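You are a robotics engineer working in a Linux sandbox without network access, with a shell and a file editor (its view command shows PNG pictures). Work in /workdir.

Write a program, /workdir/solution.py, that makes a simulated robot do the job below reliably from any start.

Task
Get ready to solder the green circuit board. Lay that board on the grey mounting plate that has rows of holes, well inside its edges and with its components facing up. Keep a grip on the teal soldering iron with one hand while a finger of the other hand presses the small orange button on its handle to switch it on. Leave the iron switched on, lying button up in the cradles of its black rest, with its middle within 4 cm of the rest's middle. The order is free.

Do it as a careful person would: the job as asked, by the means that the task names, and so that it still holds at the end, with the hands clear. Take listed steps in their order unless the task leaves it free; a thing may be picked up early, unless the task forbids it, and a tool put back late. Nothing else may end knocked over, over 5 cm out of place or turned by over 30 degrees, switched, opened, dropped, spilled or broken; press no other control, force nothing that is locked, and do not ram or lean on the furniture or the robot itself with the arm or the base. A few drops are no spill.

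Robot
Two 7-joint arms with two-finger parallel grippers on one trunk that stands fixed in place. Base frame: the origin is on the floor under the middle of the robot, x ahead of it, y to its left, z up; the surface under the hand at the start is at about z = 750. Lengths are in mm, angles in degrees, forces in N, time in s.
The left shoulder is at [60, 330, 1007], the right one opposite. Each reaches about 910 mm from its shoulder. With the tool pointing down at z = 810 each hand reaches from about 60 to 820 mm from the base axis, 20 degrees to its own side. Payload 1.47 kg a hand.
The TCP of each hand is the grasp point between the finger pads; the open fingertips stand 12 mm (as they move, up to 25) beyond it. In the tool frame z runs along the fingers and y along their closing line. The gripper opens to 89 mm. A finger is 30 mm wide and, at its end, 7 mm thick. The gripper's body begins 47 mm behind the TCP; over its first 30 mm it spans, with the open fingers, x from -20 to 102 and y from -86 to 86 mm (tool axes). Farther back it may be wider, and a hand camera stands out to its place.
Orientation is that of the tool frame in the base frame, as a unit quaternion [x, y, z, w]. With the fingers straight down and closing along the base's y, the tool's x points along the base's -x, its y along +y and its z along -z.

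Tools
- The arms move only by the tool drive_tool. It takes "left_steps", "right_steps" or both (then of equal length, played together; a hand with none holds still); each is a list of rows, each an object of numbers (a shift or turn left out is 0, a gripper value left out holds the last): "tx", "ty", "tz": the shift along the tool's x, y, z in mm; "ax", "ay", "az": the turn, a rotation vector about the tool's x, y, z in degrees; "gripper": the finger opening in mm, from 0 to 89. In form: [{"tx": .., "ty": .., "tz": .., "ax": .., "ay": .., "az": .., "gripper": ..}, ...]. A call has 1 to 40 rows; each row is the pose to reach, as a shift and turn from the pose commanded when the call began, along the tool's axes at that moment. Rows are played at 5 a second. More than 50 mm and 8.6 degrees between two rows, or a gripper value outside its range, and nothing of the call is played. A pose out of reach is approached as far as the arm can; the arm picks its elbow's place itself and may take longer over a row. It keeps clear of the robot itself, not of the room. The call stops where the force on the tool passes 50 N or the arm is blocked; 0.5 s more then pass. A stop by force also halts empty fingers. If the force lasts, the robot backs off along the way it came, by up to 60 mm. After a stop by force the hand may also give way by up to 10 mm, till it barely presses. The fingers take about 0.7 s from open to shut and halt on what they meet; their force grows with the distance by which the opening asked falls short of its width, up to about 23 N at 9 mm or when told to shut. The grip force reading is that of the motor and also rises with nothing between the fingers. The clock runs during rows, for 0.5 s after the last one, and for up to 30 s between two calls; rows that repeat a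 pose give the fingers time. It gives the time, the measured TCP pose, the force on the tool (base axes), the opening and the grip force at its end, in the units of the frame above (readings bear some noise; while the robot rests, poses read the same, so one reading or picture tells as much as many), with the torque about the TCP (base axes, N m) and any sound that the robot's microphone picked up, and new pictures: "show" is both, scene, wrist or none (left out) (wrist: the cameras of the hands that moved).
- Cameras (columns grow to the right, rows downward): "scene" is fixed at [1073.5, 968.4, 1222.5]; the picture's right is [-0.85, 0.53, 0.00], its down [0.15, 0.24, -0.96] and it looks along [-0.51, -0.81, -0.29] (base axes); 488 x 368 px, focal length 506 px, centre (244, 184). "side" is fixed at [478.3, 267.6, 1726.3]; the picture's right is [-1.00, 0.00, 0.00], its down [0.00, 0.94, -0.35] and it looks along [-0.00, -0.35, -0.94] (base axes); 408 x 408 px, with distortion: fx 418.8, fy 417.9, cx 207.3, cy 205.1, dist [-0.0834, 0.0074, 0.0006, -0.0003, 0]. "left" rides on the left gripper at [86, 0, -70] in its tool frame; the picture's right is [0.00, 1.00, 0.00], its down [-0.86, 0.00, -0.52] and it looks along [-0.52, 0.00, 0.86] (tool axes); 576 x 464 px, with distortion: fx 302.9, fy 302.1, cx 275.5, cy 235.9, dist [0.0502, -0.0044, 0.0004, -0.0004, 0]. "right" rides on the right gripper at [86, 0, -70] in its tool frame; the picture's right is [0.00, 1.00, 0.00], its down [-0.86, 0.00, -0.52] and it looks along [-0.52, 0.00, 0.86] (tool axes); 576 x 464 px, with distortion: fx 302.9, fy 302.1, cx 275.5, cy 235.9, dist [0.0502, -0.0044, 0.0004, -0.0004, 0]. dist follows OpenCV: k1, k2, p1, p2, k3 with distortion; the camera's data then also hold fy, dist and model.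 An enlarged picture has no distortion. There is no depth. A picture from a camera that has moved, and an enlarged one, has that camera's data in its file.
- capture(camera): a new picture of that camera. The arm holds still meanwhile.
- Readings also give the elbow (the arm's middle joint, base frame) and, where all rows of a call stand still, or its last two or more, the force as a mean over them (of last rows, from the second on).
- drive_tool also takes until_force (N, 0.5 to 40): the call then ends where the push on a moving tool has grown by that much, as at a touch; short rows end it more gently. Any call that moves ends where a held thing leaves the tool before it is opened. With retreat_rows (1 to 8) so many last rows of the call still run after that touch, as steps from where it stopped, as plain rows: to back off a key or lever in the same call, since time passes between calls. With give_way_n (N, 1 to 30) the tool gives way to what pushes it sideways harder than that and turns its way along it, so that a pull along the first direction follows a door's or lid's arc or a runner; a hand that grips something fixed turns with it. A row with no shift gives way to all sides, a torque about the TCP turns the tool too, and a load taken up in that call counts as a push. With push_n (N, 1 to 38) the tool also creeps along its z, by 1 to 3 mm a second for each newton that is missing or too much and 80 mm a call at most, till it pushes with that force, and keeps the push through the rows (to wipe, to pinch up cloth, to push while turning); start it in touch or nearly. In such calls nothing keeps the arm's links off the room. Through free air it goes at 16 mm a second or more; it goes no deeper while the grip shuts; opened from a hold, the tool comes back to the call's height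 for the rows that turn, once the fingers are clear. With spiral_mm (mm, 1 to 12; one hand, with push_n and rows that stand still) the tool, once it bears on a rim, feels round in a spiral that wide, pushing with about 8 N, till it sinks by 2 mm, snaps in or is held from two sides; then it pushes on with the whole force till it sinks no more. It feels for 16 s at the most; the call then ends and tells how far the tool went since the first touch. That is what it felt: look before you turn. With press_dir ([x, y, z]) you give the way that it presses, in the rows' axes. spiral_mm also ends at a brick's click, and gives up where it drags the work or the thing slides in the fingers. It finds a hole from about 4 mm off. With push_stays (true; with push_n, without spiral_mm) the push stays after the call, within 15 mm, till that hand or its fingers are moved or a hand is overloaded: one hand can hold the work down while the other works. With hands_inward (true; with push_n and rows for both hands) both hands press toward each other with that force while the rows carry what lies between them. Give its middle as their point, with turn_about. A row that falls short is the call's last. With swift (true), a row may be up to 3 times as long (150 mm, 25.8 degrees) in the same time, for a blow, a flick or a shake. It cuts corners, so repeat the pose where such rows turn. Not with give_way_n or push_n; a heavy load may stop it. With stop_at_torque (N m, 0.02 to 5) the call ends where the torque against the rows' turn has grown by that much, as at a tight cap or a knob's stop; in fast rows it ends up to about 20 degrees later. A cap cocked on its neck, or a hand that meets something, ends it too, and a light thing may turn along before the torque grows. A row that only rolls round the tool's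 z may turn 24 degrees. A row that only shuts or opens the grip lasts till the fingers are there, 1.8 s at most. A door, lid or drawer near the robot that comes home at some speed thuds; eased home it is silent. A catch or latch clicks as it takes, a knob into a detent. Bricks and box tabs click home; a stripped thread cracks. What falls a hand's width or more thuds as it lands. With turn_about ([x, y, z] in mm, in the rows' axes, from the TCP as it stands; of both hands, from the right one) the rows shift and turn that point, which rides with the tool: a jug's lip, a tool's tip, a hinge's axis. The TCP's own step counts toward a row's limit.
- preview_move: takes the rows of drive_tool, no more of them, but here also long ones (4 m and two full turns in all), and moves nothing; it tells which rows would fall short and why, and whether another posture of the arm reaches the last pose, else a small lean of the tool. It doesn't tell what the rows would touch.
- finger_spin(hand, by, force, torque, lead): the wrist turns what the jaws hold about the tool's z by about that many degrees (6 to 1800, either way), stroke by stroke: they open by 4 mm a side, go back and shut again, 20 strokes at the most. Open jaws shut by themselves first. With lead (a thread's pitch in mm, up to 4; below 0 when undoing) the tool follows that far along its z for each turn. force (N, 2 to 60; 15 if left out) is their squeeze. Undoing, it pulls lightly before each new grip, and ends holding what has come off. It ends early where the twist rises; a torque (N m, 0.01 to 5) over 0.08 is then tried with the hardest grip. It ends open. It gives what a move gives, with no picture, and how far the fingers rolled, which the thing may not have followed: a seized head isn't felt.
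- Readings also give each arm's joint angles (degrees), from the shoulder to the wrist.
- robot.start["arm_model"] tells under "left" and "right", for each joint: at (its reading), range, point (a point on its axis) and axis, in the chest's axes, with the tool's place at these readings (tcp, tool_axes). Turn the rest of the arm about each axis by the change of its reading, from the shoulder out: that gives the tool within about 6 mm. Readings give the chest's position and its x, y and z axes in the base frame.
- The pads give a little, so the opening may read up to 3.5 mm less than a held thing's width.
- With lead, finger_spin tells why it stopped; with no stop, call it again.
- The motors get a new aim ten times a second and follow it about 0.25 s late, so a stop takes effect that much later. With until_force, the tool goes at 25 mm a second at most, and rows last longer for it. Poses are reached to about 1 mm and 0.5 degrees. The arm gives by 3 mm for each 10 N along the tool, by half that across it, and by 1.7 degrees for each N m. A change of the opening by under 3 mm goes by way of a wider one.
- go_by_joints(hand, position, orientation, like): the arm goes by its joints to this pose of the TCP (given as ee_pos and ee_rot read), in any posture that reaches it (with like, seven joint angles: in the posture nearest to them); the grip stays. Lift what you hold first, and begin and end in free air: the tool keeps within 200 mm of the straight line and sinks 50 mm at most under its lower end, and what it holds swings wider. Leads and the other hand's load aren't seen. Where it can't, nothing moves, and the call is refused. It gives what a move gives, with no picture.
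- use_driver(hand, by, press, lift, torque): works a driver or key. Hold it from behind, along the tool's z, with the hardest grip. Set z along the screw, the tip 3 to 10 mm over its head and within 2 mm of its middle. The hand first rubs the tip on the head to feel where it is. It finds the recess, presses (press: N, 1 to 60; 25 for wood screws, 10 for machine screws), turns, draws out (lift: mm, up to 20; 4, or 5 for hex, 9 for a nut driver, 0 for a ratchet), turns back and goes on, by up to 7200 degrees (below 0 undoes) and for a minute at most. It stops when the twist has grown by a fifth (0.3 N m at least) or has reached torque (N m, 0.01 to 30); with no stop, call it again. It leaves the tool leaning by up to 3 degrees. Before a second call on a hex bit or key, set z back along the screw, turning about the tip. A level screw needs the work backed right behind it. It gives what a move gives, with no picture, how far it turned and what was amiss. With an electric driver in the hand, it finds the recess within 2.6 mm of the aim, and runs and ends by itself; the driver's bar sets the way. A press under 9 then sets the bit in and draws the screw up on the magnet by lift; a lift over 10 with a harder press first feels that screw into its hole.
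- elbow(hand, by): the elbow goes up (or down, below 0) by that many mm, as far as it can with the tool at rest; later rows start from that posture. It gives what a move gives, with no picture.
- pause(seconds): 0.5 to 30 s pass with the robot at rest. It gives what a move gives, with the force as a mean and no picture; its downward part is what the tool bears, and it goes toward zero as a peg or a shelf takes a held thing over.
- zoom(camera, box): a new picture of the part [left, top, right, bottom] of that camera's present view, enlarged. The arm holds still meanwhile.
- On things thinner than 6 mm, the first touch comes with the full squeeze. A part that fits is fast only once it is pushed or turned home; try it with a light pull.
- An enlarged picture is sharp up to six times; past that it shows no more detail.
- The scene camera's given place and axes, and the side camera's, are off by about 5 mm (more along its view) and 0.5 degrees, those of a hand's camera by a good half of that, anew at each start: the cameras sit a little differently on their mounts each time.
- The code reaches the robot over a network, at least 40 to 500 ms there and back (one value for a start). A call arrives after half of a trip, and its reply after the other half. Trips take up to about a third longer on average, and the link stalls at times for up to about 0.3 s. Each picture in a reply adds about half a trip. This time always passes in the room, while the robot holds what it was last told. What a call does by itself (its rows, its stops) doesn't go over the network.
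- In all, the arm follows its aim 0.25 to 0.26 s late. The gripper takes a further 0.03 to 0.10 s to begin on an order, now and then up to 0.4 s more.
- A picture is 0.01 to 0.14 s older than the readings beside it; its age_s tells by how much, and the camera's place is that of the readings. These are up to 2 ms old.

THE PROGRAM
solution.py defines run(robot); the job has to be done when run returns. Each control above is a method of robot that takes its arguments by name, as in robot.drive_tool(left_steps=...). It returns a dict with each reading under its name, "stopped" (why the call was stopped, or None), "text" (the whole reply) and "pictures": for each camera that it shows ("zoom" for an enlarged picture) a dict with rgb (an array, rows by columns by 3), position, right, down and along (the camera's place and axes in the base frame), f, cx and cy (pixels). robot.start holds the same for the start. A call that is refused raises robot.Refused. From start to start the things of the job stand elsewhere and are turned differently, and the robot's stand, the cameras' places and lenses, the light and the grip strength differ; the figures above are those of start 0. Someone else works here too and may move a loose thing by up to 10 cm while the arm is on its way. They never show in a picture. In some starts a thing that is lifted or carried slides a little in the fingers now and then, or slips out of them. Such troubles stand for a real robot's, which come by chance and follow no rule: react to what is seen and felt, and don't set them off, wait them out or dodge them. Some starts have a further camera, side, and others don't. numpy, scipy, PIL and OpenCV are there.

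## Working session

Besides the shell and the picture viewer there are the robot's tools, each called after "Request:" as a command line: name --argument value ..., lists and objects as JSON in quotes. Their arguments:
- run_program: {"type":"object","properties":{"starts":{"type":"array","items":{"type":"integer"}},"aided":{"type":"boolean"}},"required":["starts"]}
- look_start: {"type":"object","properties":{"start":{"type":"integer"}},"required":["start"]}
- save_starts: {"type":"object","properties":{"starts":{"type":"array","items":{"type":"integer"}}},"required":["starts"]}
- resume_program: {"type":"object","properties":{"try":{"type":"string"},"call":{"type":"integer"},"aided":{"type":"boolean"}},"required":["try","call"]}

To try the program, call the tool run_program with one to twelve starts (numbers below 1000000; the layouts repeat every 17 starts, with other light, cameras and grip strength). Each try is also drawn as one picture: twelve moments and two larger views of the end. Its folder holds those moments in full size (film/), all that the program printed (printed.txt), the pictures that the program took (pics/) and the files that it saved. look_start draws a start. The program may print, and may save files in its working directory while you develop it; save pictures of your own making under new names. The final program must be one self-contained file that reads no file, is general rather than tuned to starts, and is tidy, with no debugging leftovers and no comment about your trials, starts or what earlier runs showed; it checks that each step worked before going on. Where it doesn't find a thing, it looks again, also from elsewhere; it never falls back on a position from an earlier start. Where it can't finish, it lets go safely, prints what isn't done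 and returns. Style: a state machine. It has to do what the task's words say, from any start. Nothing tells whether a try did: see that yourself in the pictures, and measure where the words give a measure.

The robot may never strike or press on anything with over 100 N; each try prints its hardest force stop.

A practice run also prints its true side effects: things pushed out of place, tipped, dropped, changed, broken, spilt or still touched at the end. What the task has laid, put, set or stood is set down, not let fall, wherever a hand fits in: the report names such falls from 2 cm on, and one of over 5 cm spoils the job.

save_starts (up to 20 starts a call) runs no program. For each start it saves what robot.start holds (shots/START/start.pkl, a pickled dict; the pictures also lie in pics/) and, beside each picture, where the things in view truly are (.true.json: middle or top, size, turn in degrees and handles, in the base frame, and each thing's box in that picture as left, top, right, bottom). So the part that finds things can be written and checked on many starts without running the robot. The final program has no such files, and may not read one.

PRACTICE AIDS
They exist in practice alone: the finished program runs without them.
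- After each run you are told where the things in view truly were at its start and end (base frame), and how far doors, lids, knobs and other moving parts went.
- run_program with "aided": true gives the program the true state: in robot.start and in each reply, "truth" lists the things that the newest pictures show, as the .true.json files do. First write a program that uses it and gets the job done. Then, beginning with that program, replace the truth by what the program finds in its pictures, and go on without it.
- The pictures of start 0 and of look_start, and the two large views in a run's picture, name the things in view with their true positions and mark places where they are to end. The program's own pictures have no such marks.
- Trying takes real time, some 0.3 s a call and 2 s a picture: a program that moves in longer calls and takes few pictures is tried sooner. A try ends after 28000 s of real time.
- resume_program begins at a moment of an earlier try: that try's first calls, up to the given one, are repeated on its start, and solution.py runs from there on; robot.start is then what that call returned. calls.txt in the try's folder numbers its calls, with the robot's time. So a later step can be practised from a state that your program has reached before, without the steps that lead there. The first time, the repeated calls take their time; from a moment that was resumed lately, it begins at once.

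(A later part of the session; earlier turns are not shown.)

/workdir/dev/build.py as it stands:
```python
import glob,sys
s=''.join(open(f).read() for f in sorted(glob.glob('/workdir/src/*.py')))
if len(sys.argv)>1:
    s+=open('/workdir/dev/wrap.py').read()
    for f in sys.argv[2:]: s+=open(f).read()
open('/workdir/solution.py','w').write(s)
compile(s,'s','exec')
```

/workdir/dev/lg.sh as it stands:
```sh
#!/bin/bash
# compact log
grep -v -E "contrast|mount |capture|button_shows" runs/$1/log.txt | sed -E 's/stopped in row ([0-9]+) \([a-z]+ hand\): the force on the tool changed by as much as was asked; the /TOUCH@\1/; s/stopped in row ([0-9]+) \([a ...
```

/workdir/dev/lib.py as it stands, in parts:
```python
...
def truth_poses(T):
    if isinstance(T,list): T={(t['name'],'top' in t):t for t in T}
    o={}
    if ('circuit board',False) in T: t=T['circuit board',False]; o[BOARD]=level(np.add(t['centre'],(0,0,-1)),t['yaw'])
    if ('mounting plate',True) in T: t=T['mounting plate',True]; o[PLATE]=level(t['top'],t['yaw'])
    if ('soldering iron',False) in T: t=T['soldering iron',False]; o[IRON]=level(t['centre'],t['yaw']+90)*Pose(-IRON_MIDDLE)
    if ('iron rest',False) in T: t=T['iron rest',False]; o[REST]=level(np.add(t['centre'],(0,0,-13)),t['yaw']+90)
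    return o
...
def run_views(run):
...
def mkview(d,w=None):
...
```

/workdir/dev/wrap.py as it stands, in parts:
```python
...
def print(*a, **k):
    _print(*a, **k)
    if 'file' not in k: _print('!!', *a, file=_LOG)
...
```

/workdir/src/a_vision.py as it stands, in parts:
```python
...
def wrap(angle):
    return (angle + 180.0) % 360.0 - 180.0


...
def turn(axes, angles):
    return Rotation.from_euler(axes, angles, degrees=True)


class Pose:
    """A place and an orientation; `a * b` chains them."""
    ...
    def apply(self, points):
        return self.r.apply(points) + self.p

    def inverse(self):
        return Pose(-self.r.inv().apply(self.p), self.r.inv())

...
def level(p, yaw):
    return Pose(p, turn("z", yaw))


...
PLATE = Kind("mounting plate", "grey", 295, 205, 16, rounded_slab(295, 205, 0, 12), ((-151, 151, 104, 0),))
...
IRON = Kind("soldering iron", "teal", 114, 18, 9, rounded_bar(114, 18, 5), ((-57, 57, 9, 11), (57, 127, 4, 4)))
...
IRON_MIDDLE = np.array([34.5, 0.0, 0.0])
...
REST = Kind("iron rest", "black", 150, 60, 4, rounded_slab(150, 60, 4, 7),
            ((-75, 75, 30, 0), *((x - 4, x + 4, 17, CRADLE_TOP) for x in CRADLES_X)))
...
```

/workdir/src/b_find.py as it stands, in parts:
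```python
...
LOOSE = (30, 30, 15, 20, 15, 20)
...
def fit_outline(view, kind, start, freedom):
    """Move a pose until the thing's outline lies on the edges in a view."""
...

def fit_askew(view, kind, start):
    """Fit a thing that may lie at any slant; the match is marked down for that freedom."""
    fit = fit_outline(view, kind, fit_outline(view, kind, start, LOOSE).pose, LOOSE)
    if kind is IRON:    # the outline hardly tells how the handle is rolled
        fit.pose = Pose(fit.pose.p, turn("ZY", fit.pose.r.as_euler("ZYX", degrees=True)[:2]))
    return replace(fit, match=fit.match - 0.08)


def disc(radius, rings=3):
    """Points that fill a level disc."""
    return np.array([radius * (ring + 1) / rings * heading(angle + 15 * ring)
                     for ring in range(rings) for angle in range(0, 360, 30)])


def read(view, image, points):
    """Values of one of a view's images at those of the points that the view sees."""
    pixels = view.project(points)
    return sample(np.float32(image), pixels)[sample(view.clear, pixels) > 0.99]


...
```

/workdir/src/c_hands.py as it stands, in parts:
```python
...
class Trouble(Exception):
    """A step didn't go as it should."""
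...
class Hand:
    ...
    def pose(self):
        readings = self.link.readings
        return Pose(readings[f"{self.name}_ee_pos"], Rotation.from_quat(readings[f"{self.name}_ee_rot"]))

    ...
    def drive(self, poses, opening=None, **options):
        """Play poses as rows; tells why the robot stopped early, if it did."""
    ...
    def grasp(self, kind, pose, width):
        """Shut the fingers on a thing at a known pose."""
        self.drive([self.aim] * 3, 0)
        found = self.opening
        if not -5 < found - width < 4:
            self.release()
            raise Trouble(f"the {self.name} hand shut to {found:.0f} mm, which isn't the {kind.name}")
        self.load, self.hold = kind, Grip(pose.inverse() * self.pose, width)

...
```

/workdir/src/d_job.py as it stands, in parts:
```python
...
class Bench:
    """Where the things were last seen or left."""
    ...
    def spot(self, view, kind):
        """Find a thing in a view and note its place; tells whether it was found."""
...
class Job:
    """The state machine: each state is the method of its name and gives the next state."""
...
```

View /workdir/dev/v.png

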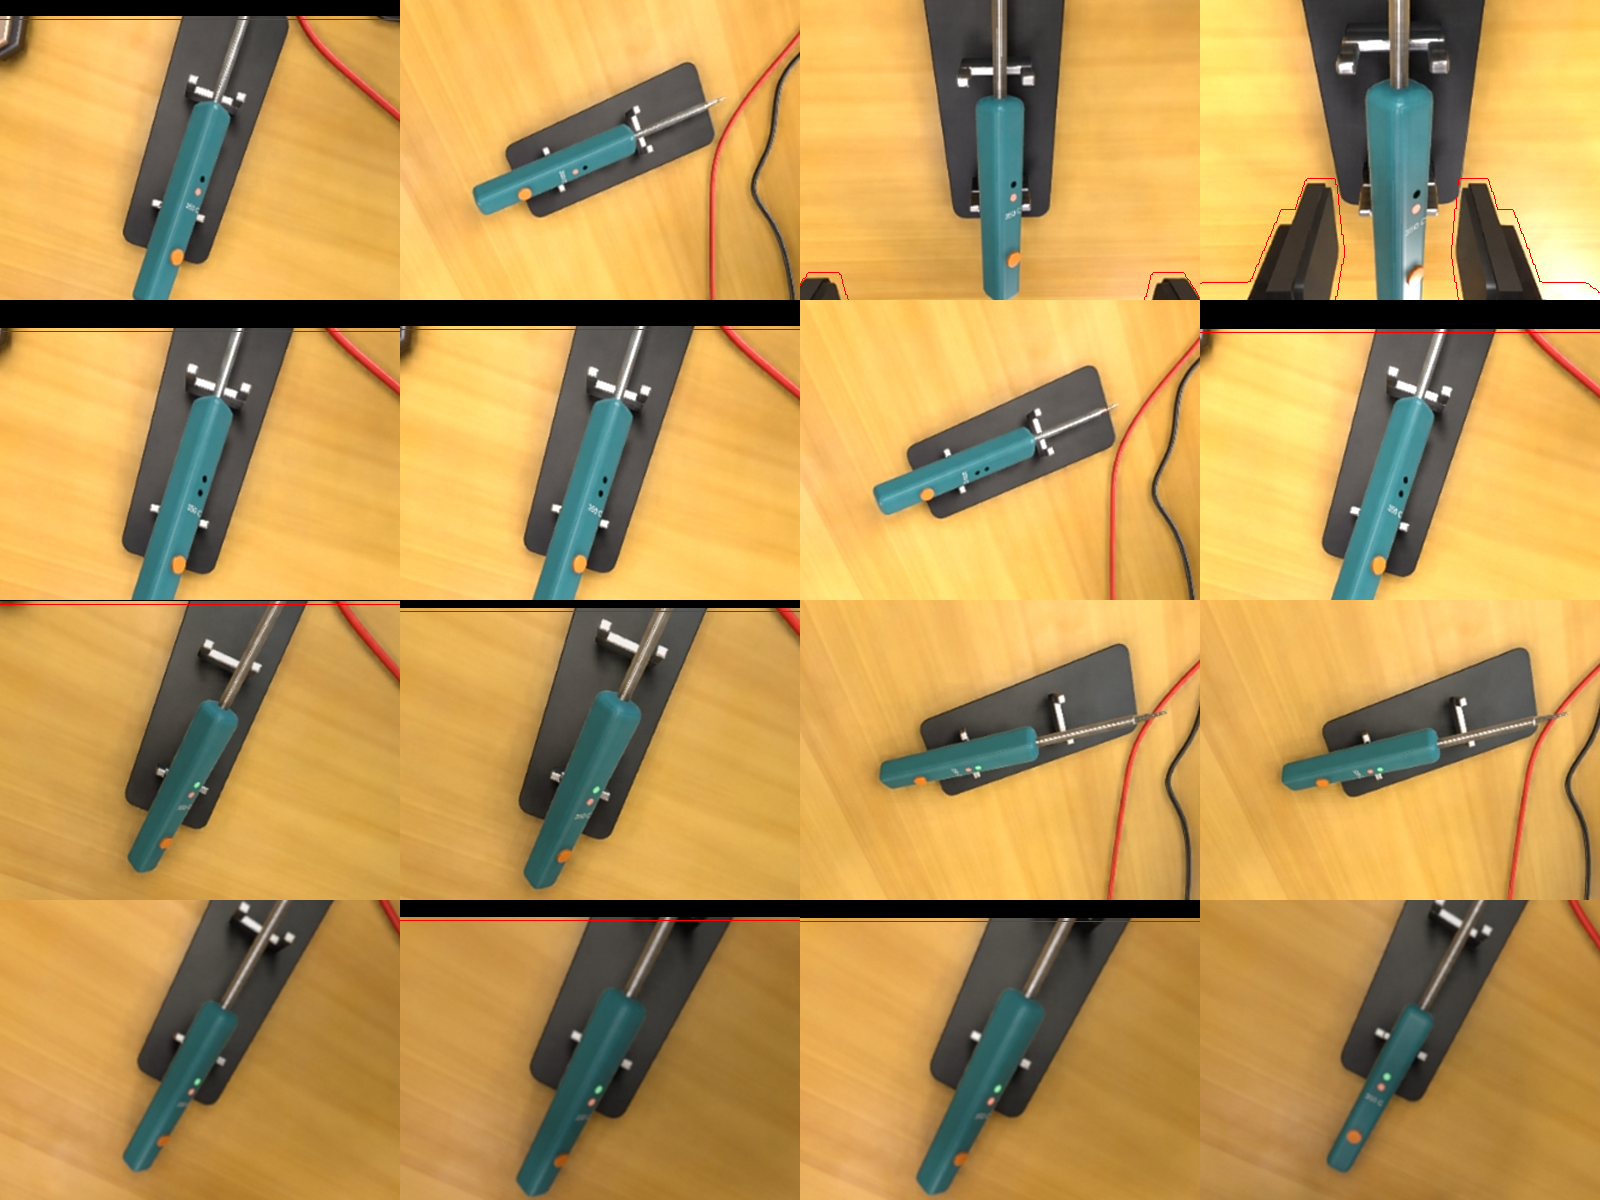

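```bash
cd /workdir && python3 - <<'EOF'
import re
p='src/b_find.py'; s=open(p).read()
old=s[s.index('def fit_askew'):s.index('def disc(')]
new='''def fit_askew(view, kind, start):
    """Fit a thing that may lie at any slant; the match is marked down for that freedom."""
    starts = [start * Pose((0, 0, 0), turn("x", roll)) for roll in ((0, 45) if kind is IRON else (0,))]
    fits = [fit_outline(view, kind, fit_outline(view, kind, pose, LOOSE).pose, LOOSE) for pose in starts]
    fit = max(fits, key=lambda option: option.match)
    if kind is IRON:    # grips and marks are reckoned from the side that faces up
        fit.pose = Pose(fit.pose.p, turn("ZY", fit.pose.r.as_euler("ZYX", degrees=True)[:2]))
    return replace(fit, match=fit.match - 0.08)


'''
s=s.replace(old,new); open(p,'w').write(s)
p='src/c_hands.py'; s=open(p).read()
s=s.replace("if not -5 < found - width < 4:","if not -5 < found - width < 9:"); open(p,'w').write(s)
EOF
cat > dev/t12.py <<'EOF'
exec(open('dev/lib.py').read())
from multiprocessing import Pool
def job(a):
    run,n,prev=a
    D=run_views(run); last={}
    for m,d in D.items():
        for t in d['truth'] or []:
            if 'centre' in t or t['name']=='mounting plate': last[t['name'],'top' in t]=t
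        if m==n: break
    t=last[IRON.name,False]; v=mkview(d); B=Bench(); T=truth_poses(last)
    for k in (PLATE,REST): B.places[k]=T[k]
    if prev is not None and B.spot(mkview(D[prev]),IRON): pass
    t0=time.time(); ok=B.spot(v,IRON); dt=time.time()-t0
    if not ok: return f'{run} {n} w={v.opening:.0f} NOT FOUND tilt {t["tilt"]} {dt:.1f}s'
    p=B.places[IRON]; c=p.apply(IRON_MIDDLE)
    return f'{run} {n} w={v.opening:.0f} z={v.tool.p[2]:.0f} tilt {t["tilt"]} err {(c-t["centre"]).round(0)} {p.r.as_euler("ZYX",degrees=True).round(0)} {t.get("foot_top_z")} {dt:.1f}s'
J=[]
for run in sys.argv[1:]:
    D=run_views(run); cnt={}; prev=None
    for n,d in D.items():
        t=[t for t in d['truth'] or [] if t['name']==IRON.name and 'centre' in t]
        if not t or d.get('load_pose'): continue
        t=t[0]; tilt=t.get('tilt',0)
        if min(tilt%90,-tilt%90)<4: prev=None; continue
        r=d['readings']; h=d['hand']; low=r[h+'_grip_width']<80
        key=(tuple(np.round(np.array(t['centre'])/4)),low,int(r[h+'_ee_pos'][2]/20)); cnt[key]=cnt.get(key,0)+1
        if cnt[key]<=1: J.append((run,n,prev))
        if not low: prev=n
with Pool(8) as P:
    for l in P.map(job,J): print(l)
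EOF
nproc; python3 dev/t12.py 017_start16 017_start8 017_start1 017_start5 016_start16
```

```text
2
017_start16 242 w=89 z=860 tilt 42 err [ 1.  0. -1.] [-1.  9.  0.] [759.0, 806.0] 1.9s
017_start16 245 w=89 z=912 tilt 42 err [ 1.  1. -0.] [-1.  8.  0.] [759.0, 806.0] 0.8s
017_start16 248 w=89 z=897 tilt 42 err [ 1.  1. -0.] [-1.  7.  0.] [759.0, 806.0] 0.6s
017_start16 251 w=89 z=957 tilt 42 err [0. 0. 1.] [-1.  6. -0.] [759.0, 806.0] 0.6s
017_start16 257 w=89 z=877 tilt 42 err [-1.  1. -7.] [-1. 10.  0.] [759.0, 806.0] 5.1s
017_start16 259 w=40 z=824 tilt 42 err [-2.  1. -5.] [-1. 10.  0.] [759.0, 806.0] 3.3s
017_start16 280 w=41 z=845 tilt 42 err [-2.  1. -7.] [-1. 10. -0.] [759.0, 806.0] 2.9s
017_start16 307 w=89 z=859 tilt 46 err [ 1.  0. -1.] [-2. 14.  0.] [749.0, 811.0] 1.3s
017_start16 310 w=89 z=894 tilt 46 err [1. 0. 0.] [-2. 12.  0.] [749.0, 811.0] 0.7s
017_start16 316 w=89 z=957 tilt 46 err [ 0. -1.  1.] [-2. 11.  0.] [749.0, 811.0] 3.6s
017_start16 324 w=40 z=834 tilt 46 err [-0.  0. -6.] [-2. 15.  0.] [749.0, 811.0] 3.5s
017_start16 358 w=89 z=875 tilt 46 err [-2.  0. -7.] [-2. 16.  0.] [749.0, 811.0] 3.3s
017_start16 384 w=40 z=818 tilt 46 err [-3.  0. -5.] [-2. 14.  0.] [749.0, 811.0] 5.1s
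017_start16 625 w=89 NOT FOUND tilt 46 0.9s
017_start8 100 w=89 z=868 tilt 49 err [-1. -0. -7.] [ -3. -18.   0.] [750.0, 839.0] 1.8s
017_start8 103 w=89 z=920 tilt 49 err [ 1. -1. -7.] [ -4. -17.  -0.] [750.0, 839.0] 2.9s
017_start8 106 w=89 z=894 tilt 49 err [ 1.  0. -6.] [ -3. -18.   0.] [750.0, 839.0] 3.3s
017_start8 109 w=89 z=953 tilt 49 err [ 1. -1. -8.] [ -4. -17.   0.] [750.0, 839.0] 7.4s
017_start8 117 w=40 z=856 tilt 49 err [-1.  0. -8.] [ -3. -18.   0.] [750.0, 839.0] 3.3s
017_start8 123 w=89 z=914 tilt 49 err [ 1. -0. -8.] [ -3. -17.   0.] [750.0, 839.0] 5.0s
017_start8 159 w=40 z=838 tilt 49 err [-1.  0. -6.] [ -3. -19.   0.] [750.0, 839.0] 3.5s
017_start8 166 w=88 z=868 tilt 49 err [ 0. -1. -6.] [ -3. -18.   0.] [750.0, 839.0] 3.5s
017_start8 169 w=88 z=896 tilt 49 err [ 2. -1. -5.] [ -3. -17.   0.] [750.0, 839.0] 3.2s
017_start8 175 w=88 z=954 tilt 49 err [  2.  -3. -11.] [ -4. -14.   0.] [750.0, 839.0] 7.4s
017_start8 198 w=40 z=857 tilt 49 err [ 1. -0. -7.] [ -3. -17.  -0.] [750.0, 839.0] 3.3s
017_start8 204 w=89 z=914 tilt 49 err [ 2. -1. -7.] [ -3. -17.   0.] [750.0, 839.0] 3.2s
017_start8 255 w=40 z=832 tilt 49 err [-0. -0. -6.] [ -3. -18.   0.] [750.0, 839.0] 2.1s
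017_start8 399 w=89 z=868 tilt 48 err [ 0. -1. -4.] [ -1. -17.   0.] [750.0, 835.0] 3.3s
017_start8 402 w=89 z=912 tilt 48 err [ 1. -1. -9.] [ -1. -15.  -0.] [750.0, 835.0] 3.8s
017_start8 405 w=89 z=896 tilt 48 err [ 1. -1. -7.] [ -1. -16.   0.] [750.0, 835.0] 3.9s
017_start8 408 w=89 z=955 tilt 48 err [  2.  -3. -13.] [ -2. -12.  -0.] [750.0, 835.0] 4.5s
017_start8 416 w=40 z=820 tilt 48 err [ 1. -0. -6.] [ -0. -16.  -0.] [750.0, 835.0] 3.4s
017_start8 589 w=89 NOT FOUND tilt 49 1.3s
017_start1 151 w=89 z=866 tilt 5 err [-3.  2. -8.] [-53.  -0.  -0.] [750.0, 784.0] 0.5s
017_start1 154 w=89 z=916 tilt 5 err [ 1. -1. -8.] [-53.   0.  -0.] [750.0, 784.0] 0.1s
017_start1 160 w=89 z=854 tilt 5 err [ 2.  1. -8.] [-52.  -0.   0.] [750.0, 784.0] 0.1s
017_start1 162 w=40 z=807 tilt 5 err [ 1.  1. -2.] [-52.  -4.  -0.] [750.0, 784.0] 0.5s
017_start1 201 w=89 z=867 tilt 51 err [-1. -0. -9.] [  0. -12.   0.] [750.0, 824.0] 1.6s
017_start1 204 w=89 z=920 tilt 51 err [  2.  -1. -11.] [-1. -9.  0.] [750.0, 824.0] 3.3s
017_start1 208 w=89 z=889 tilt 51 err [ 2. -0. -8.] [ -0. -11.  -0.] [750.0, 824.0] 2.1s
017_start1 214 w=89 z=952 tilt 51 err [ 2. -1. -8.] [ -1. -10.  -0.] [750.0, 824.0] 3.5s
017_start1 241 w=40 z=827 tilt 51 err [ 1. -2. -0.] [  0. -16.   0.] [750.0, 824.0] 3.3s
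017_start1 249 w=89 z=866 tilt 47 err [-2.  1. -9.] [  1. -12.   0.] [750.0, 824.0] 3.4s
017_start1 252 w=89 z=894 tilt 47 err [ 2.  1. -7.] [  0. -11.   0.] [750.0, 824.0] 3.6s
017_start1 258 w=89 z=951 tilt 47 err [ 1. -0. -6.] [  0. -12.   0.] [750.0, 824.0] 4.3s
017_start1 266 w=40 z=830 tilt 47 err [ 1.  1. -6.] [  1. -12.  -0.] [750.0, 824.0] 3.4s
017_start1 273 w=89 z=867 tilt 48 err [-1. -0. -9.] [  1. -12.  -0.] [750.0, 824.0] 3.6s
017_start1 276 w=89 z=892 tilt 48 err [ 3.  0. -8.] [  1. -11.   0.] [750.0, 824.0] 2.7s
017_start1 282 w=89 z=949 tilt 48 err [ 2. -1. -7.] [  0. -11.  -0.] [750.0, 824.0] 3.5s
017_start1 291 w=40 z=834 tilt 48 err [ 1. -1. -1.] [  1. -16.  -0.] [750.0, 824.0] 3.3s
017_start1 303 w=89 z=906 tilt 47 err [ 2.  0. -7.] [ -0. -11.  -0.] [750.0, 825.0] 3.1s
017_start1 327 w=89 z=867 tilt 47 err [ -1.   0. -10.] [  0. -12.   0.] [750.0, 826.0] 2.1s
017_start1 330 w=89 z=900 tilt 47 err [ 2.  1. -7.] [  0. -12.   0.] [750.0, 826.0] 3.3s
017_start1 336 w=89 z=951 tilt 47 err [ 1. -0. -8.] [ -1. -11.  -0.] [750.0, 826.0] 3.1s
017_start1 344 w=39 z=835 tilt 47 err [ 1.  0. -8.] [  0. -12.  -0.] [750.0, 826.0] 3.5s
017_start1 351 w=89 z=867 tilt 49 err [-1. -0. -8.] [  0. -13.   0.] [750.0, 826.0] 3.4s
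017_start1 354 w=89 z=889 tilt 49 err [ 2.  0. -8.] [  0. -11.   0.] [750.0, 826.0] 2.7s
017_start1 360 w=89 z=950 tilt 49 err [ 1. -1. -8.] [ -0. -11.  -0.] [750.0, 826.0] 5.3s
017_start1 369 w=40 z=823 tilt 49 err [-1. -1.  2.] [  1. -15.   0.] [750.0, 826.0] 3.7s
017_start1 410 w=40 z=843 tilt 49 err [ 0. -1. -1.] [  1. -17.   0.] [750.0, 826.0] 1.9s
017_start1 418 w=88 z=867 tilt 47 err [-1.  0. -9.] [ -2. -13.  -0.] [750.0, 826.0] 3.0s
017_start1 421 w=88 z=906 tilt 47 err [ 2.  0. -7.] [ -2. -12.  -0.] [750.0, 826.0] 3.6s
017_start1 424 w=88 z=891 tilt 47 err [ 2.  0. -7.] [ -2. -12.   0.] [750.0, 826.0] 1.5s
017_start1 427 w=88 z=950 tilt 47 err [ 1. -1. -8.] [ -2. -10.   0.] [750.0, 826.0] 3.4s
017_start1 470 w=40 z=827 tilt 47 err [-1. -1. -0.] [ -1. -15.  -0.] [750.0, 826.0] 4.0s
017_start1 514 w=40 z=842 tilt 39 err [-1. -1.  0.] [ -1. -17.   0.] [750.0, 827.0] 1.1s
017_start1 601 w=89 z=866 tilt 13 err [-3. -0. -9.] [ -2. -11.   0.] [750.0, 808.0] 1.0s
017_start1 604 w=89 z=918 tilt 13 err [  2.  -1. -20.] [-3.  0.  0.] [750.0, 808.0] 0.1s
017_start1 607 w=89 z=882 tilt 13 err [  4.  -1. -20.] [-3. -0.  0.] [750.0, 808.0] 0.1s
017_start1 613 w=89 z=936 tilt 13 err [  4.  -4. -20.] [-4. -0. -0.] [750.0, 808.0] 0.1s
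017_start1 619 w=89 z=856 tilt 13 err [-0.  0. -9.] [-2. -9.  0.] [750.0, 808.0] 2.7s
017_start1 621 w=40 z=816 tilt 13 err [-2.  0. -7.] [ -2. -11.   0.] [750.0, 808.0] 1.3s
017_start5 224 w=89 z=862 tilt 11 err [ -6.   0. -16.] [-31.  -0.   0.] [750.0, 799.0] 0.7s
017_start5 227 w=89 z=914 tilt 11 err [ -0.  -2. -16.] [-30.   0.   0.] [750.0, 799.0] 0.1s
017_start5 233 w=89 z=852 tilt 11 err [-1.  0. -6.] [-29.  -6.  -0.] [750.0, 799.0] 0.5s
017_start5 235 w=40 z=810 tilt 11 err [-0.  0. -3.] [-29.  -7.   0.] [750.0, 799.0] 0.5s
016_start16 246 w=89 z=860 tilt 45 err [ 1. -1. -1.] [4. 7. 0.] [762.0, 804.0] 1.1s
016_start16 249 w=89 z=911 tilt 45 err [ 0. -0.  1.] [4. 7. 0.] [762.0, 804.0] 0.5s
016_start16 252 w=89 z=898 tilt 45 err [ 0. -0.  0.] [4. 7. 0.] [762.0, 804.0] 0.5s
016_start16 255 w=89 z=958 tilt 45 err [-0. -1.  1.] [4. 6. 0.] [762.0, 804.0] 3.1s
016_start16 261 w=89 z=876 tilt 45 err [-3. -2. -7.] [3. 9. 0.] [762.0, 804.0] 2.1s
016_start16 529 w=88 NOT FOUND tilt 45 0.7s
```

```bash
cd /workdir && cat > dev/x_drop2.py <<'EOF'

VISITS=25
_rng=[None]; _left=[3]
_carry=Job.carry
def _c2(self, hand, pose):
    kind=hand.load
    if _rng[0] is None: _rng[0]=np.random.default_rng(int(abs(self.left.link.robot.start['left_ee_pos'][0]*1000))+SEED)
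    r=_rng[0]
    if kind is IRON and _left[0] and self.pressed and np.linalg.norm((pose.p-self.places[REST].p)[:2])<35 and pose.p[2]>775:
        target=self.places[REST]
        _left[0]-=1
        p=level(pose.p+(r.uniform(-45,0),r.uniform(3,13),0),pose.yaw+r.uniform(-8,0)*r.integers(2))
        _carry(self,hand,p)
        hand.load=None; hand.drive([hand.aim]*3, 89)
        raise Trouble(f'DROP {kind.name} at {(target.inverse()*p).p} yaw {wrap(p.yaw-target.yaw):.0f}')
    _carry(self,hand,pose)
Job.carry=_c2
SEED=1
EOF
python3 dev/build.py dev dev/x_drop2.py
```

```text
(no output)
```

Request:
run_program --starts '[16,8,0]' --aided true

```text
start 16: the program ran to its end; ended at 763 s after 541 calls; force stops 0; side effects: none; picture: runs/018_start16/film.png
truly, at the start (base frame, mm): circuit board middle [501.0, 337.0, 760.0], turned 133.0 degrees; mounting plate top [776.0, 103.0, 766.0], turned -90.0 degrees; soldering iron middle [486.0, -135.0, 759.0], turned -60.0 degrees; iron rest top [658.0, -160.0, 770.0], turned -90.0 degrees; nut middle [525.0, -415.0, 754.0], turned -90.0 degrees; washer middle [570.0, -420.0, 751.0], turned -90.0 degrees; nut middle [535.0, -445.0, 754.0], turned -70.0 degrees; washer middle [590.0, -450.0, 751.0], turned -90.0 degrees; bolt middle [450.0, -420.0, 759.0], turned -10.0 degrees; iron rest middle [670.0, -160.0, 767.0], turned -90.0 degrees; run switch middle [517.0, -511.0, 794.0], turned to -22.0 degrees (shut -22.0, open 22.0); bolt middle [440.0, -455.0, 759.0], turned 7.0 degrees; supply lead middle [720.0, -432.0, 753.0]; supply lead middle [761.0, -417.0, 753.0]; motor test jig middle [535.0, -560.0, 780.0], turned -90.0 degrees; test disc middle [535.0, -600.0, 822.0], turned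 to -0.0 degrees (shut 0.0, open 360.0)
truly, at the end (base frame, mm): circuit board middle [758.0, 125.0, 776.0], turned 160.0 degrees; mounting plate top [776.0, 103.0, 766.0], turned -90.0 degrees; soldering iron middle [677.0, -161.0, 779.0], turned -90.0 degrees; iron rest top [658.0, -160.0, 770.0], turned -90.0 degrees; bolt middle [450.0, -420.0, 759.0], turned -10.0 degrees; bolt middle [440.0, -455.0, 759.0], turned 7.0 degrees; run switch middle [517.0, -511.0, 794.0], turned to -22.0 degrees (shut -22.0, open 22.0); nut middle [525.0, -415.0, 754.0], turned -90.0 degrees; nut middle [535.0, -445.0, 754.0], turned -70.0 degrees; washer middle [570.0, -420.0, 751.0], turned -90.0 degrees; test disc middle [535.0, -600.0, 822.0], turned to -0.0 degrees (shut 0.0, open 360.0); motor test jig middle [535.0, -560.0, 780.0], turned -90.0 degrees; washer middle [590.0, -450.0, 751.0], turned -90.0 degrees; supply lead middle [720.0, -432.0, 753.0]; supply lead middle [761.0, -417.0, 753.0]; iron rest middle [670.0, -160.0, 767.0], turned -90.0 degrees
truly, parts that move: run switch turns from -22 (shut) to 22 (open) degrees: -22 at the start, -22 to -22 on the way, -22 at the end; test disc turns from 0 (shut) to 360 (open) degrees: -0 at the start, -0 to -0 on the way, -0 at the end; space key slides from 0 (shut) to 4 (open) mm: -0 at the start, -0 to -0 on the way, -0 at the end; right alt key slides from 0 (shut) to 4 (open) mm: -0 at the start, -0 to -0 on the way, -0 at the end; system key slides from 0 (shut) to 4 (open) mm: -0 at the start, -0 to -0 on the way, -0 at the end; menu key slides from 0 (shut) to 4 (open) mm: -0 at the start, -0 to -0 on the way, -0 at the end; comma key slides from 0 (shut) to 4 (open) mm: -0 at the start, -0 to -0 on the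 way, -0 at the end; letter m key slides from 0 (shut) to 4 (open) mm: -0 at the start, -0 to -0 on the way, -0 at the end
PICK_BOARD: the circuit board isn't where it was
LAY_BOARD: the circuit board is no longer in the left hand
LAY_IRON: DROP soldering iron at [-62.2   7.4  25. ] yaw 0
PICK_IRON: the soldering iron is no longer in the right hand
LAY_IRON: DROP soldering iron at [-68.5   9.4  25. ] yaw -4
LAY_IRON: DROP soldering iron at [-36.2   6.1  25. ] yaw 0
SHIFT_IRON: the soldering iron isn't where it was
SHIFT_IRON: the soldering iron isn't where it was
SHIFT_IRON: there is no way left to get at the soldering iron
SHIFT_IRON: the soldering iron isn't where it was
SHIFT_IRON: the soldering iron isn't where it was
SHIFT_IRON: the right hand shut to 32 mm, which isn't the soldering iron
SHIFT_IRON: there is no way left to get at the soldering iron
SWITCH_ON: the soldering iron is no longer in the right hand
LAY_IRON: the soldering iron is no longer in the right hand
Done: the circuit board lies on the mounting plate with its components up
Done: the soldering iron lies switched on in its rest

start 8: the program ran to its end; ended at 557 s after 367 calls; force stops 0; side effects: none; picture: runs/018_start8/film.png
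truly, at the start (base frame, mm): circuit board middle [469.0, 340.0, 760.0], turned 144.0 degrees; mounting plate top [676.0, 103.0, 766.0], turned -90.0 degrees; soldering iron middle [384.0, 102.0, 759.0], turned -77.0 degrees; soldering iron button middle [327.0, 89.0, 769.0], slid to -0.0 (shut 0.0, open 2.0); iron rest top [558.0, -160.0, 770.0], turned -90.0 degrees; iron rest middle [570.0, -160.0, 767.0], turned -90.0 degrees; upper door latch middle [779.0, -265.0, 934.0], turned to 0.0 degrees (shut 0.0, open 90.0); mounting plate middle [676.0, 103.0, 758.0], turned -90.0 degrees; tissue middle [689.0, 470.0, 750.0]; phone middle [709.0, 459.0, 754.0], turned -81.0 degrees; barrel plug middle [743.0, -103.0, 755.0], turned -100.0 degrees; nut middle [425.0, -415.0, 754.0], turned -90.0 degrees; washer middle [470.0, -420.0, 751.0], turned -90.0 degrees; bolt middle [350.0, -420.0, 759.0], turned -10.0 degrees; crumpled tissue middle [678.0, 547.0, 764.0]; nut middle [435.0, -445.0, 754.0], turned -70.0 degrees
truly, at the end (base frame, mm): circuit board middle [677.0, 107.0, 776.0], turned 160.0 degrees; mounting plate top [676.0, 103.0, 766.0], turned -90.0 degrees; soldering iron middle [576.0, -162.0, 779.0], turned -89.0 degrees; iron rest top [558.0, -161.0, 770.0], turned -89.0 degrees; run switch middle [417.0, -511.0, 794.0], turned to -22.0 degrees (shut -22.0, open 22.0); nut middle [425.0, -415.0, 754.0], turned -90.0 degrees; nut middle [435.0, -445.0, 754.0], turned -70.0 degrees; bolt middle [350.0, -420.0, 759.0], turned -10.0 degrees; washer middle [470.0, -420.0, 751.0], turned -90.0 degrees; bolt middle [340.0, -455.0, 759.0], turned 7.0 degrees; washer middle [490.0, -450.0, 751.0], turned -90.0 degrees; test disc middle [435.0, -600.0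, 822.0], turned to -0.0 degrees (shut 0.0, open 360.0); motor test jig middle [435.0, -560.0, 780.0], turned -90.0 degrees; supply lead middle [620.0, -431.0, 753.0]; supply lead middle [662.0, -416.0, 753.0]; iron rest middle [570.0, -161.0, 767.0], turned -89.0 degrees
truly, parts that move: soldering iron button slides from 0 (shut) to 2 (open) mm: -0 at the start, -0 to -0 on the way, -0 at the end; upper door latch turns from 0 (shut) to 90 (open) degrees: 0 at the start, 0 to 0 on the way, 0 at the end; right alt key slides from 0 (shut) to 4 (open) mm: -0 at the start, -0 to -0 on the way, -0 at the end; space key slides from 0 (shut) to 4 (open) mm: -0 at the start, -0 to -0 on the way, -0 at the end; system key slides from 0 (shut) to 4 (open) mm: -0 at the start, -0 to -0 on the way, -0 at the end; menu key slides from 0 (shut) to 4 (open) mm: -0 at the start, -0 to -0 on the way, -0 at the end; letter m key slides from 0 (shut) to 4 (open) mm: -0 at the start, -0 to -0 on the way, -0 at the end; comma key slides from 0 (shut) to 4 (open) mm: -0 at the start, -0 to -0 on the way, -0 at the end
LAY_IRON: DROP soldering iron at [-51.4   9.8  25. ] yaw -5
LAY_IRON: DROP soldering iron at [-39.2   4.6  25. ] yaw -2
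SHIFT_IRON: the soldering iron isn't where it was
SHIFT_IRON: the soldering iron isn't where it was
SHIFT_IRON: the right hand shut to 32 mm, which isn't the soldering iron
SHIFT_IRON: there is no way left to get at the soldering iron
LAY_IRON: DROP soldering iron at [-36.2   5.1  25. ] yaw -7
Done: the circuit board lies on the mounting plate with its components up
Done: the soldering iron lies switched on in its rest

start 0: the program ran to its end; ended at 416 s after 261 calls; force stops 0; side effects: none; picture: runs/018_start0/film.png
truly, at the start (base frame, mm): circuit board middle [438.0, 175.0, 760.0], turned -90.0 degrees; mounting plate top [726.0, 53.0, 766.0], turned -90.0 degrees; soldering iron middle [418.0, -267.0, 759.0], turned 158.0 degrees; soldering iron button middle [440.0, -212.0, 769.0], slid to -0.0 (shut 0.0, open 2.0); iron rest top [608.0, -210.0, 770.0], turned -90.0 degrees; iron rest middle [620.0, -210.0, 767.0], turned -90.0 degrees; nut middle [475.0, -465.0, 754.0], turned -90.0 degrees; washer middle [520.0, -470.0, 751.0], turned -90.0 degrees; bolt middle [400.0, -470.0, 759.0], turned -10.0 degrees; upper door latch middle [829.0, -315.0, 934.0], turned to 0.0 degrees (shut 0.0, open 90.0); nut middle [485.0, -495.0, 754.0], turned -70.0 degrees; washer middle [540.0, -500.0, 751.0], turned -90.0 degrees; bolt middle [390.0, -505.0, 759.0], turned 7.0 degrees; mounting plate middle [726.0, 53.0, 758.0], turned -90.0 degrees; supply lead middle [670.0, -482.0, 753.0]; supply lead middle [711.0, -467.0, 753.0]
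truly, at the end (base frame, mm): circuit board middle [723.0, 50.0, 776.0], turned -23.0 degrees; mounting plate top [726.0, 53.0, 766.0], turned -90.0 degrees; soldering iron middle [628.0, -211.0, 779.0], turned -90.0 degrees; iron rest top [608.0, -211.0, 770.0], turned -90.0 degrees; bolt middle [400.0, -470.0, 759.0], turned -10.0 degrees; nut middle [475.0, -465.0, 754.0], turned -90.0 degrees; bolt middle [390.0, -505.0, 759.0], turned 7.0 degrees; run switch middle [467.0, -561.0, 794.0], turned to -22.0 degrees (shut -22.0, open 22.0); nut middle [485.0, -495.0, 754.0], turned -70.0 degrees; washer middle [520.0, -470.0, 751.0], turned -90.0 degrees; motor test jig middle [485.0, -610.0, 780.0], turned -90.0 degrees; test disc middle [485.0, -650.0, 822.0], turned to -0.0 degrees (shut 0.0, open 360.0); supply lead middle [670.0, -482.0, 753.0]; iron rest middle [620.0, -211.0, 767.0], turned -90.0 degrees; supply lead middle [711.0, -467.0, 753.0]; tissue middle [739.0, 420.0, 750.0]
truly, parts that move: soldering iron button slides from 0 (shut) to 2 (open) mm: -0 at the start, -0 to -0 on the way, -0 at the end; upper door latch turns from 0 (shut) to 90 (open) degrees: 0 at the start, 0 to 0 on the way, 0 at the end; test disc turns from 0 (shut) to 360 (open) degrees: -0 at the start, -0 to -0 on the way, -0 at the end; right alt key slides from 0 (shut) to 4 (open) mm: -0 at the start, -0 to -0 on the way, -0 at the end; system key slides from 0 (shut) to 4 (open) mm: -0 at the start, -0 to -0 on the way, -0 at the end; space key slides from 0 (shut) to 4 (open) mm: -0 at the start, -0 to -0 on the way, -0 at the end; menu key slides from 0 (shut) to 4 (open) mm: -0 at the start, -0 to -0 on the way, -0 at the end; comma key slides from 0 (shut) to 4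 (open) mm: -0 at the start, -0 to -0 on the way, -0 at the end
LAY_IRON: DROP soldering iron at [-45.9  11.8  25. ] yaw -1
LAY_IRON: DROP soldering iron at [-58.    8.2  25. ] yaw -4
LAY_IRON: DROP soldering iron at [-62.8   3.3  25. ] yaw 0
Done: the circuit board lies on the mounting plate with its components up
Done: the soldering iron lies switched on in its rest
```

```bash
cd /workdir && bash dev/lg.sh 018_start8 150 | awk '/DROP soldering iron at \[-39/{f=1} /DROP soldering iron at \[-36/{f=0} f' | grep -v -E "fit iron (flat|loose) m=0\.[0-7]" | awk '{k=($1=="fit"); if(k){c++; if(c<=2)print} else {c=0; print}}' | head -130
```

```text
!! LAY_IRON: DROP soldering iron at [-39.2 4.6 25. ] yaw -2
== RECOVER
 #132 t=227 right n=3 [555.8, -157.5, 859.4] w=88.8 
== CHECK_IRON
 #134 t=229 right n=9 [521.1, -176.3, 868.6] w=88.8 
 fit rest flat m=0.93 sp=0.3 [ 570.2 -160. 754. ] [ 0.4 -0. 0. ] err [ 0.2 -0. -0. ] 0.4 truetilt 0
 #137 t=231 right n=4 [487.8, -170.5, 917.1] w=88.8 
 fit iron loose m=0.97 sp=3.6 [ 531.5 -159.8 786.6] [ 3.1 12.1 19.9] err [ 2.7 -6.8 7.6] 12.1 truetilt 48
 fit iron loose m=0.97 sp=3.5 [ 531.7 -159.8 786.7] [ 3. 13.5 21. ] err [ 2.9 -6.8 7.7] 12.0 truetilt 48
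 #140 t=233 right n=3 [488.1, -173.3, 903.3] w=88.8 
 #143 t=236 right n=11 [519.6, -194.7, 962.9] w=88.8 
 #146 t=242 right n=21 [500.2, -141.8, 962.5] w=88.8 
== SHIFT_IRON
 #149 t=245 right n=12 [556.7, -158.7, 873.2] w=88.8 
 fit iron loose m=0.82 sp=1.8 [ 539. -159.3 796.5] [ 2.6 2.5 -0. ] err [10. -5.2 17.5] 11.6 truetilt 48
 fit iron loose m=0.95 sp=2.3 [ 529.1 -160.1 782.3] [ 3.1 14.5 47.9] err [ 0.3 -7.6 3.3] 12.1 truetilt 48
 #151 t=248 right n=3 [555.2, -157.5, 821.3] w=40.4 
 fit iron loose m=0.83 sp=1.2 [ 529.3 -160.2 783. ] [ 3.2 13.9 46.3] err [ 0.5 -7.6 4. ] 12.2 truetilt 48
 fit iron loose m=0.84 sp=1.6 [ 525.2 -160.4 783.7] [ 3.1 11.5 45.5] err [-3.4 -8.5 4.7] 12.1 truetilt 48
!! SHIFT_IRON: the soldering iron isn't where it was
== RECOVER
 #153 t=250 right n=3 [555.6, -157.7, 860.2] w=40.4 
== CHECK_IRON
 #155 t=253 right n=9 [521.1, -176.8, 867.7] w=89.1 
 fit rest flat m=0.93 sp=0.3 [ 570.2 -160.3 754. ] [ 0.4 -0. 0. ] err [ 0.2 -0.3 -0. ] 0.4 truetilt 0
 #158 t=255 right n=6 [405.1, -178.9, 899.6] w=89.1 
 #159 t=256 right n=3 [405.3, -173.9, 900.8] w=89.1 
 fit iron loose m=0.92 sp=11.6 [ 531.1 -159.3 787.3] [ 3.4 9.2 14.4] err [ 2.3 -6.5 8.3] 12.4 truetilt 48
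 fit iron loose m=0.92 sp=9.1 [ 530.9 -159.9 783.4] [ 3.2 10.8 21.2] err [ 2.1 -7.1 4.4] 12.2 truetilt 48
 #162 t=260 right n=11 [427.7, -173.2, 958.1] w=89.1 
 fit iron loose m=0.88 sp=6.4 [ 531.9 -162.5 778.6] [4.9 6.6 1.6] err [ 3.5 -9.4 -0.4] 13.9 truetilt 48
 fit iron loose m=0.87 sp=7.4 [ 531.1 -161. 783.2] [ 4.1 9. -2.4] err [ 2.4 -8.1 4.2] 13.1 truetilt 48
 #165 t=265 right n=13 [488.9, -176.1, 895.9] w=89.1 
 fit iron loose m=0.96 sp=3.1 [ 531.5 -159.7 786.6] [ 3.1 12.2 21.3] err [ 2.6 -6.7 7.6] 12.1 truetilt 48
 fit iron loose m=0.97 sp=2.9 [ 531.7 -159.7 786.3] [ 3.1 13.2 22.5] err [ 2.9 -6.7 7.3] 12.1 truetilt 48
 #168 t=266 right n=3 [488.9, -174.0, 903.3] w=89.1 
 #171 t=270 right n=11 [518.2, -193.2, 962.0] w=89.1 
 #174 t=275 right n=21 [500.6, -141.2, 962.9] w=89.1 
== SHIFT_IRON
 #177 t=279 right n=12 [570.3, -156.8, 870.5] w=89.1 
 fit iron loose m=0.91 sp=2.3 [ 529.4 -160.4 782.4] [ 3.1 14.5 47.8] err [ 0.7 -7.8 3.4] 12.1 truetilt 48
 fit iron loose m=0.92 sp=2.2 [ 529.1 -160.4 781.9] [ 3.1 14.9 48. ] err [ 0.4 -7.8 2.9] 12.1 truetilt 48
 #179 t=282 right n=3 [568.6, -159.3, 817.0] w=39.6 
 fit iron loose m=0.80 sp=5.3 [ 483.6 -159.8 780.7] [ -0.2 -15.1 11.2] err [-44.7 -14.3 1.7] 8.8 truetilt 48
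 fit iron loose m=0.84 sp=13.1 [ 364.1 -161.9 754.5] [ 2.3 -11.7 6.1] err [-162.4 -35.1 -24.5] 11.3 truetilt 48
!! SHIFT_IRON: the soldering iron isn't where it was
== RECOVER
 #181 t=284 right n=3 [568.6, -159.3, 859.2] w=39.6 
== CHECK_IRON
 #183 t=287 right n=10 [521.0, -175.9, 867.6] w=88.6 
 fit rest flat m=0.93 sp=0.3 [ 570.1 -160.1 754. ] [ 0.4 -0. 0. ] err [ 0.1 -0.1 -0. ] 0.4 truetilt 0
 #186 t=289 right n=4 [448.3, -172.4, 900.1] w=88.6 
 fit iron loose m=0.96 sp=7.6 [ 533.6 -158.6 794.7] [ 2.9 13.8 8.1] err [ 4.6 -5.3 15.7] 11.9 truetilt 48
 fit iron loose m=0.95 sp=10.3 [ 533.3 -158.6 793.3] [ 2.8 14.5 8.1] err [ 4.2 -5.4 14.3] 11.8 truetilt 48
 #189 t=293 right n=11 [476.3, -184.0, 959.4] w=88.6 
 fit iron flat m=0.82 sp=0.5 [ 529.3 -161.2 779. ] [ 5.1 -0. 0. ] err [ 0.8 -8.6 0. ] 14.1 truetilt 48
 fit iron loose m=0.91 sp=5.7 [ 530.5 -160.5 784.3] [ 3.4 10.3 6.9] err [ 1.8 -7.7 5.3] 12.4 truetilt 48
 #192 t=298 right n=12 [488.0, -175.7, 901.3] w=88.6 
 fit iron loose m=0.97 sp=3.0 [ 531.5 -159.9 786.4] [ 3.1 12.2 -26.5] err [ 2.7 -7. 7.4] 12.1 truetilt 48
 fit iron loose m=0.97 sp=3.0 [ 531.6 -159.9 786.2] [ 3.1 12.5 -27.9] err [ 2.8 -7. 7.2] 12.1 truetilt 48
 #195 t=299 right n=3 [488.2, -175.4, 902.4] w=88.6 
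 #198 t=302 right n=11 [518.9, -193.2, 962.6] w=88.6 
 #201 t=308 right n=21 [500.1, -140.8, 962.4] w=88.6 
== SHIFT_IRON
 #204 t=311 right n=12 [532.3, -159.4, 883.6] w=88.6 
 fit iron loose m=0.80 sp=1.8 [ 536.1 -159.3 797.1] [2.6 1.2 2. ] err [ 7.1 -5.6 18.1] 11.6 truetilt 48
 fit iron loose m=0.81 sp=1.8 [ 536.2 -159.3 797.7] [2.6 1.1 2.4] err [ 7.3 -5.6 18.7] 11.6 truetilt 48
 #206 t=313 right n=3 [531.9, -160.5, 832.0] w=40.0 
 fit iron loose m=0.90 sp=1.2 [ 530.3 -160.2 782.5] [ 3.1 14.7 47.5] err [ 1.5 -7.4 3.5] 12.1 truetilt 48
 fit iron loose m=0.92 sp=1.0 [ 530.2 -160.2 782.5] [ 3.1 14.8 47.1] err [ 1.5 -7.4 3.5] 12.1 truetilt 48
 #208 t=317 right n=11 [531.7, -159.3, 805.2] w=40.0 3 
 #209 t=318 right n=3 [531.8, -159.3, 805.4] w=31.9 
 #210 t=320 right n=3 [531.8, -159.3, 805.4] w=47.5 
!! SHIFT_IRON: the right hand shut to 32 mm, which isn't the soldering iron
== RECOVER
 #211 t=321 right n=3 [532.2, -159.9, 860.7] w=47.5 
== CHECK_IRON
 #213 t=324 right n=9 [520.7, -177.0, 867.5] w=88.9 
 fit rest flat m=0.93 sp=0.3 [ 570.4 -159.7 754. ] [ 0.1 -0. -0. ] err [ 0.4 0.3 -0. ] 0.1 truetilt 0
 #216 t=325 right n=3 [487.8, -176.4, 899.3] w=88.9 
 fit iron loose m=0.97 sp=3.0 [ 531.9 -159.1 786.1] [ 2.8 12.2 -27.3] err [ 3. -6.1 7.1] 11.8 truetilt 48
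 fit iron loose m=0.97 sp=2.9 [ 531.9 -159.1 786. ] [ 2.8 12.3 -28.7] err [ 3. -6.1 7. ] 11.8 truetilt 48
 #219 t=327 right n=3 [489.4, -175.1, 902.2] w=88.9 
 #222 t=330 right n=11 [518.7, -194.2, 962.2] w=88.9 
 #225 t=336 right n=21 [499.7, -140.5, 962.0] w=88.9 
== SHIFT_IRON
!! SHIFT_IRON: there is no way left to get at the soldering iron
== RECOVER
== CHECK_IRON
 #228 t=339 right n=11 [520.7, -175.9, 867.4] w=88.9 
 fit rest flat m=0.93 sp=0.3 [ 570.4 -159.5 754. ] [ 0.1 -0. -0. ] err [ 0.4 0.5 -0. ] 0.1 truetilt 0
 #231 t=340 right n=3 [489.3, -175.3, 902.9] w=88.9 
 fit iron loose m=0.97 sp=3.0 [ 531.4 -159.5 786. ] [ 2.8 12. -27.2] err [ 2.6 -6.6 7. ] 11.8 truetilt 48
 fit iron loose m=0.97 sp=3.1 [ 531.5 -159.5 785.8] [ 2.8 12.7 -28.8] err [ 2.7 -6.6 6.8] 11.8 truetilt 48
 #234 t=342 right n=3 [488.5, -175.1, 902.1] w=88.9 
 #237 t=346 right n=11 [518.4, -194.4, 962.5] w=88.9 
 #240 t=351 right n=21 [499.6, -141.5, 961.1] w=88.9 
== SHIFT_IRON
 #243 t=354 right n=12 [555.9, -159.5, 873.2] w=88.9 
 fit iron loose m=0.92 sp=2.3 [ 529.6 -159.5 781.9] [ 3. 15.3 48.6] err [ 0.8 -6.9 2.9] 12.0 truetilt 48
 fit iron loose m=0.92 sp=2.1 [ 529.5 -159.5 781.8] [ 3. 15.4 48.2] err [ 0.7 -6.9 2.8] 12.0 truetilt 48
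 #245 t=357 right n=3 [552.8, -159.3, 821.6] w=40.1 
 fit iron loose m=0.83 sp=1.2 [ 529.3 -159.5 782.9] [ 2.9 14.1 45.4] err [ 0.5 -6.9 3.9] 11.9 truetilt 48
 fit iron loose m=0.82 sp=1.3 [ 529.3 -159.5 782.6] [ 2.9 13.7 45.4] err [ 0.4 -6.9 3.6] 11.9 truetilt 48
 #247 t=360 right n=10 [554.1, -157.8, 795.1] w=40.1 3 
 #248 t=362 right n=3 [554.1, -157.8, 795.1] w=25.2 
 #250 t=364 right n=5 [550.4, -157.5, 819.5] w=25.2 
 #252 t=370 right n=26 [411.7, -11.0, 820.3] w=25.2 
 #253 t=377 right n=38 [412.5, -11.2, 780.2] w=25.2 2 stopped in row 32 (right hand): the force on the tool changed by as much as was asked; the
 #254 t=378 right n=9 [412.3, -10.9, 780.1] w=25.2 2 TOUCH@3
 #255 t=380 right n=3 [412.3, -10.9, 780.1] w=41.3 
 #256 t=381 right n=4 [412.9, -10.3, 859.3] w=41.3 
== CHECK_IRON
 #258 t=387 right n=25 [522.1, -175.5, 868.7] w=88.9 
 fit rest flat m=1.00 sp=0.3 [ 570.4 -159.6 754. ] [ 0. -0. -0.] err [ 0.4 0.4 -0. ] 0.0 truetilt 0
 #260 t=390 right n=11 [411.5, -399.4, 967.8] w=88.9 
 #262 t=394 left n=15 [378.7, 39.2, 879.9] w=88.9 
 #263 t=395 left n=3 [380.9, 38.2, 880.2] w=88.9 
 fit iron flat m=1.00 sp=0.3 [404.8 8.7 759. ] [-90.2 0. -0. ] err [67.8 -5.1 0. ] -9.2 truetilt 90
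 #266 t=397 left n=3 [375.3, 35.6, 878.0] w=88.9 
 #269 t=400 left n=11 [375.7, 5.1, 937.2] w=88.9 
 #272 t=405 left n=21 [407.8, 37.5, 936.3] w=88.9 
== ROLL_IRON
 #274 t=410 left n=20 [410.7, 399.2, 967.4] w=88.9 
 #276 t=414 right n=16 [422.2, -13.3, 842.2] w=0.0 
 #277 t=415 right n=3 [421.7, -12.9, 801.1] w=0.0 
 #278 t=418 right n=13 [422.4, -13.0, 792.2] w=0.0 2 stopped in row 11 (right hand): the force on the tool changed by as much as was asked; the
 #279 t=423 right n=21 [445.5, -13.6, 780.7] w=0.0 
 #280 t=424 right n=4 [445.5, -13.4, 859.8] w=0.0 
== CHECK_IRON
```

```bash
cd /workdir && for r in 018_start8 018_start16; do grep -v "fit iron" runs/$r/log.txt | grep -B9 "iron isn't where it was" | cut -c1-110; done
```

```text
      button_shows False
      shaft_contrast 0.79
      shaft_contrast 0.19
      shaft_contrast 0.79
      button_shows True
      button_shows True
      shaft_contrast 0.18
      shaft_contrast 0.05
      shaft_contrast 0.18
!! SHIFT_IRON: the soldering iron isn't where it was
--
      shaft_contrast 0.01
      shaft_contrast 0.7
  #179 t=282 right n=3 [568.6, -159.3, 817.0] j7=-6.0 w=39.6 F=[-0.1, 0.9, -0.5]  
  #180 capture right
      button_shows False
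      button_shows False
      shaft_contrast 0.1
      shaft_contrast 0.18
      shaft_contrast 0.18
!! SHIFT_IRON: the soldering iron isn't where it was
      button_shows False
      shaft_contrast 0.81
      shaft_contrast 0.55
      shaft_contrast 0.81
      button_shows False
      button_shows False
      shaft_contrast 0.2
      shaft_contrast 0.09
      shaft_contrast 0.2
!! SHIFT_IRON: the soldering iron isn't where it was
--
      shaft_contrast 0.01
      shaft_contrast 0.8
  #284 t=421 right n=3 [667.2, -162.0, 817.1] j7=-0.9 w=40.0 F=[-0.9, 0.4, 0.6]  
  #285 capture right
      button_shows False
      button_shows False
      shaft_contrast 0.13
      shaft_contrast 0.29
      shaft_contrast 0.29
!! SHIFT_IRON: the soldering iron isn't where it was
--
      button_shows False
      shaft_contrast 0.74
      shaft_contrast 0.58
      shaft_contrast 0.74
      button_shows False
      button_shows False
      shaft_contrast 0.2
      shaft_contrast 0.15
      shaft_contrast 0.2
!! SHIFT_IRON: the soldering iron isn't where it was
--
      shaft_contrast 0.01
      shaft_contrast 0.65
  #353 t=497 right n=3 [667.6, -161.6, 817.8] j7=33.1 w=39.7 F=[0.6, -0.2, -0.5]  
  #354 capture right
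      button_shows False
      button_shows False
      shaft_contrast 0.14
      shaft_contrast 0.27
      shaft_contrast 0.27
!! SHIFT_IRON: the soldering iron isn't where it was
```

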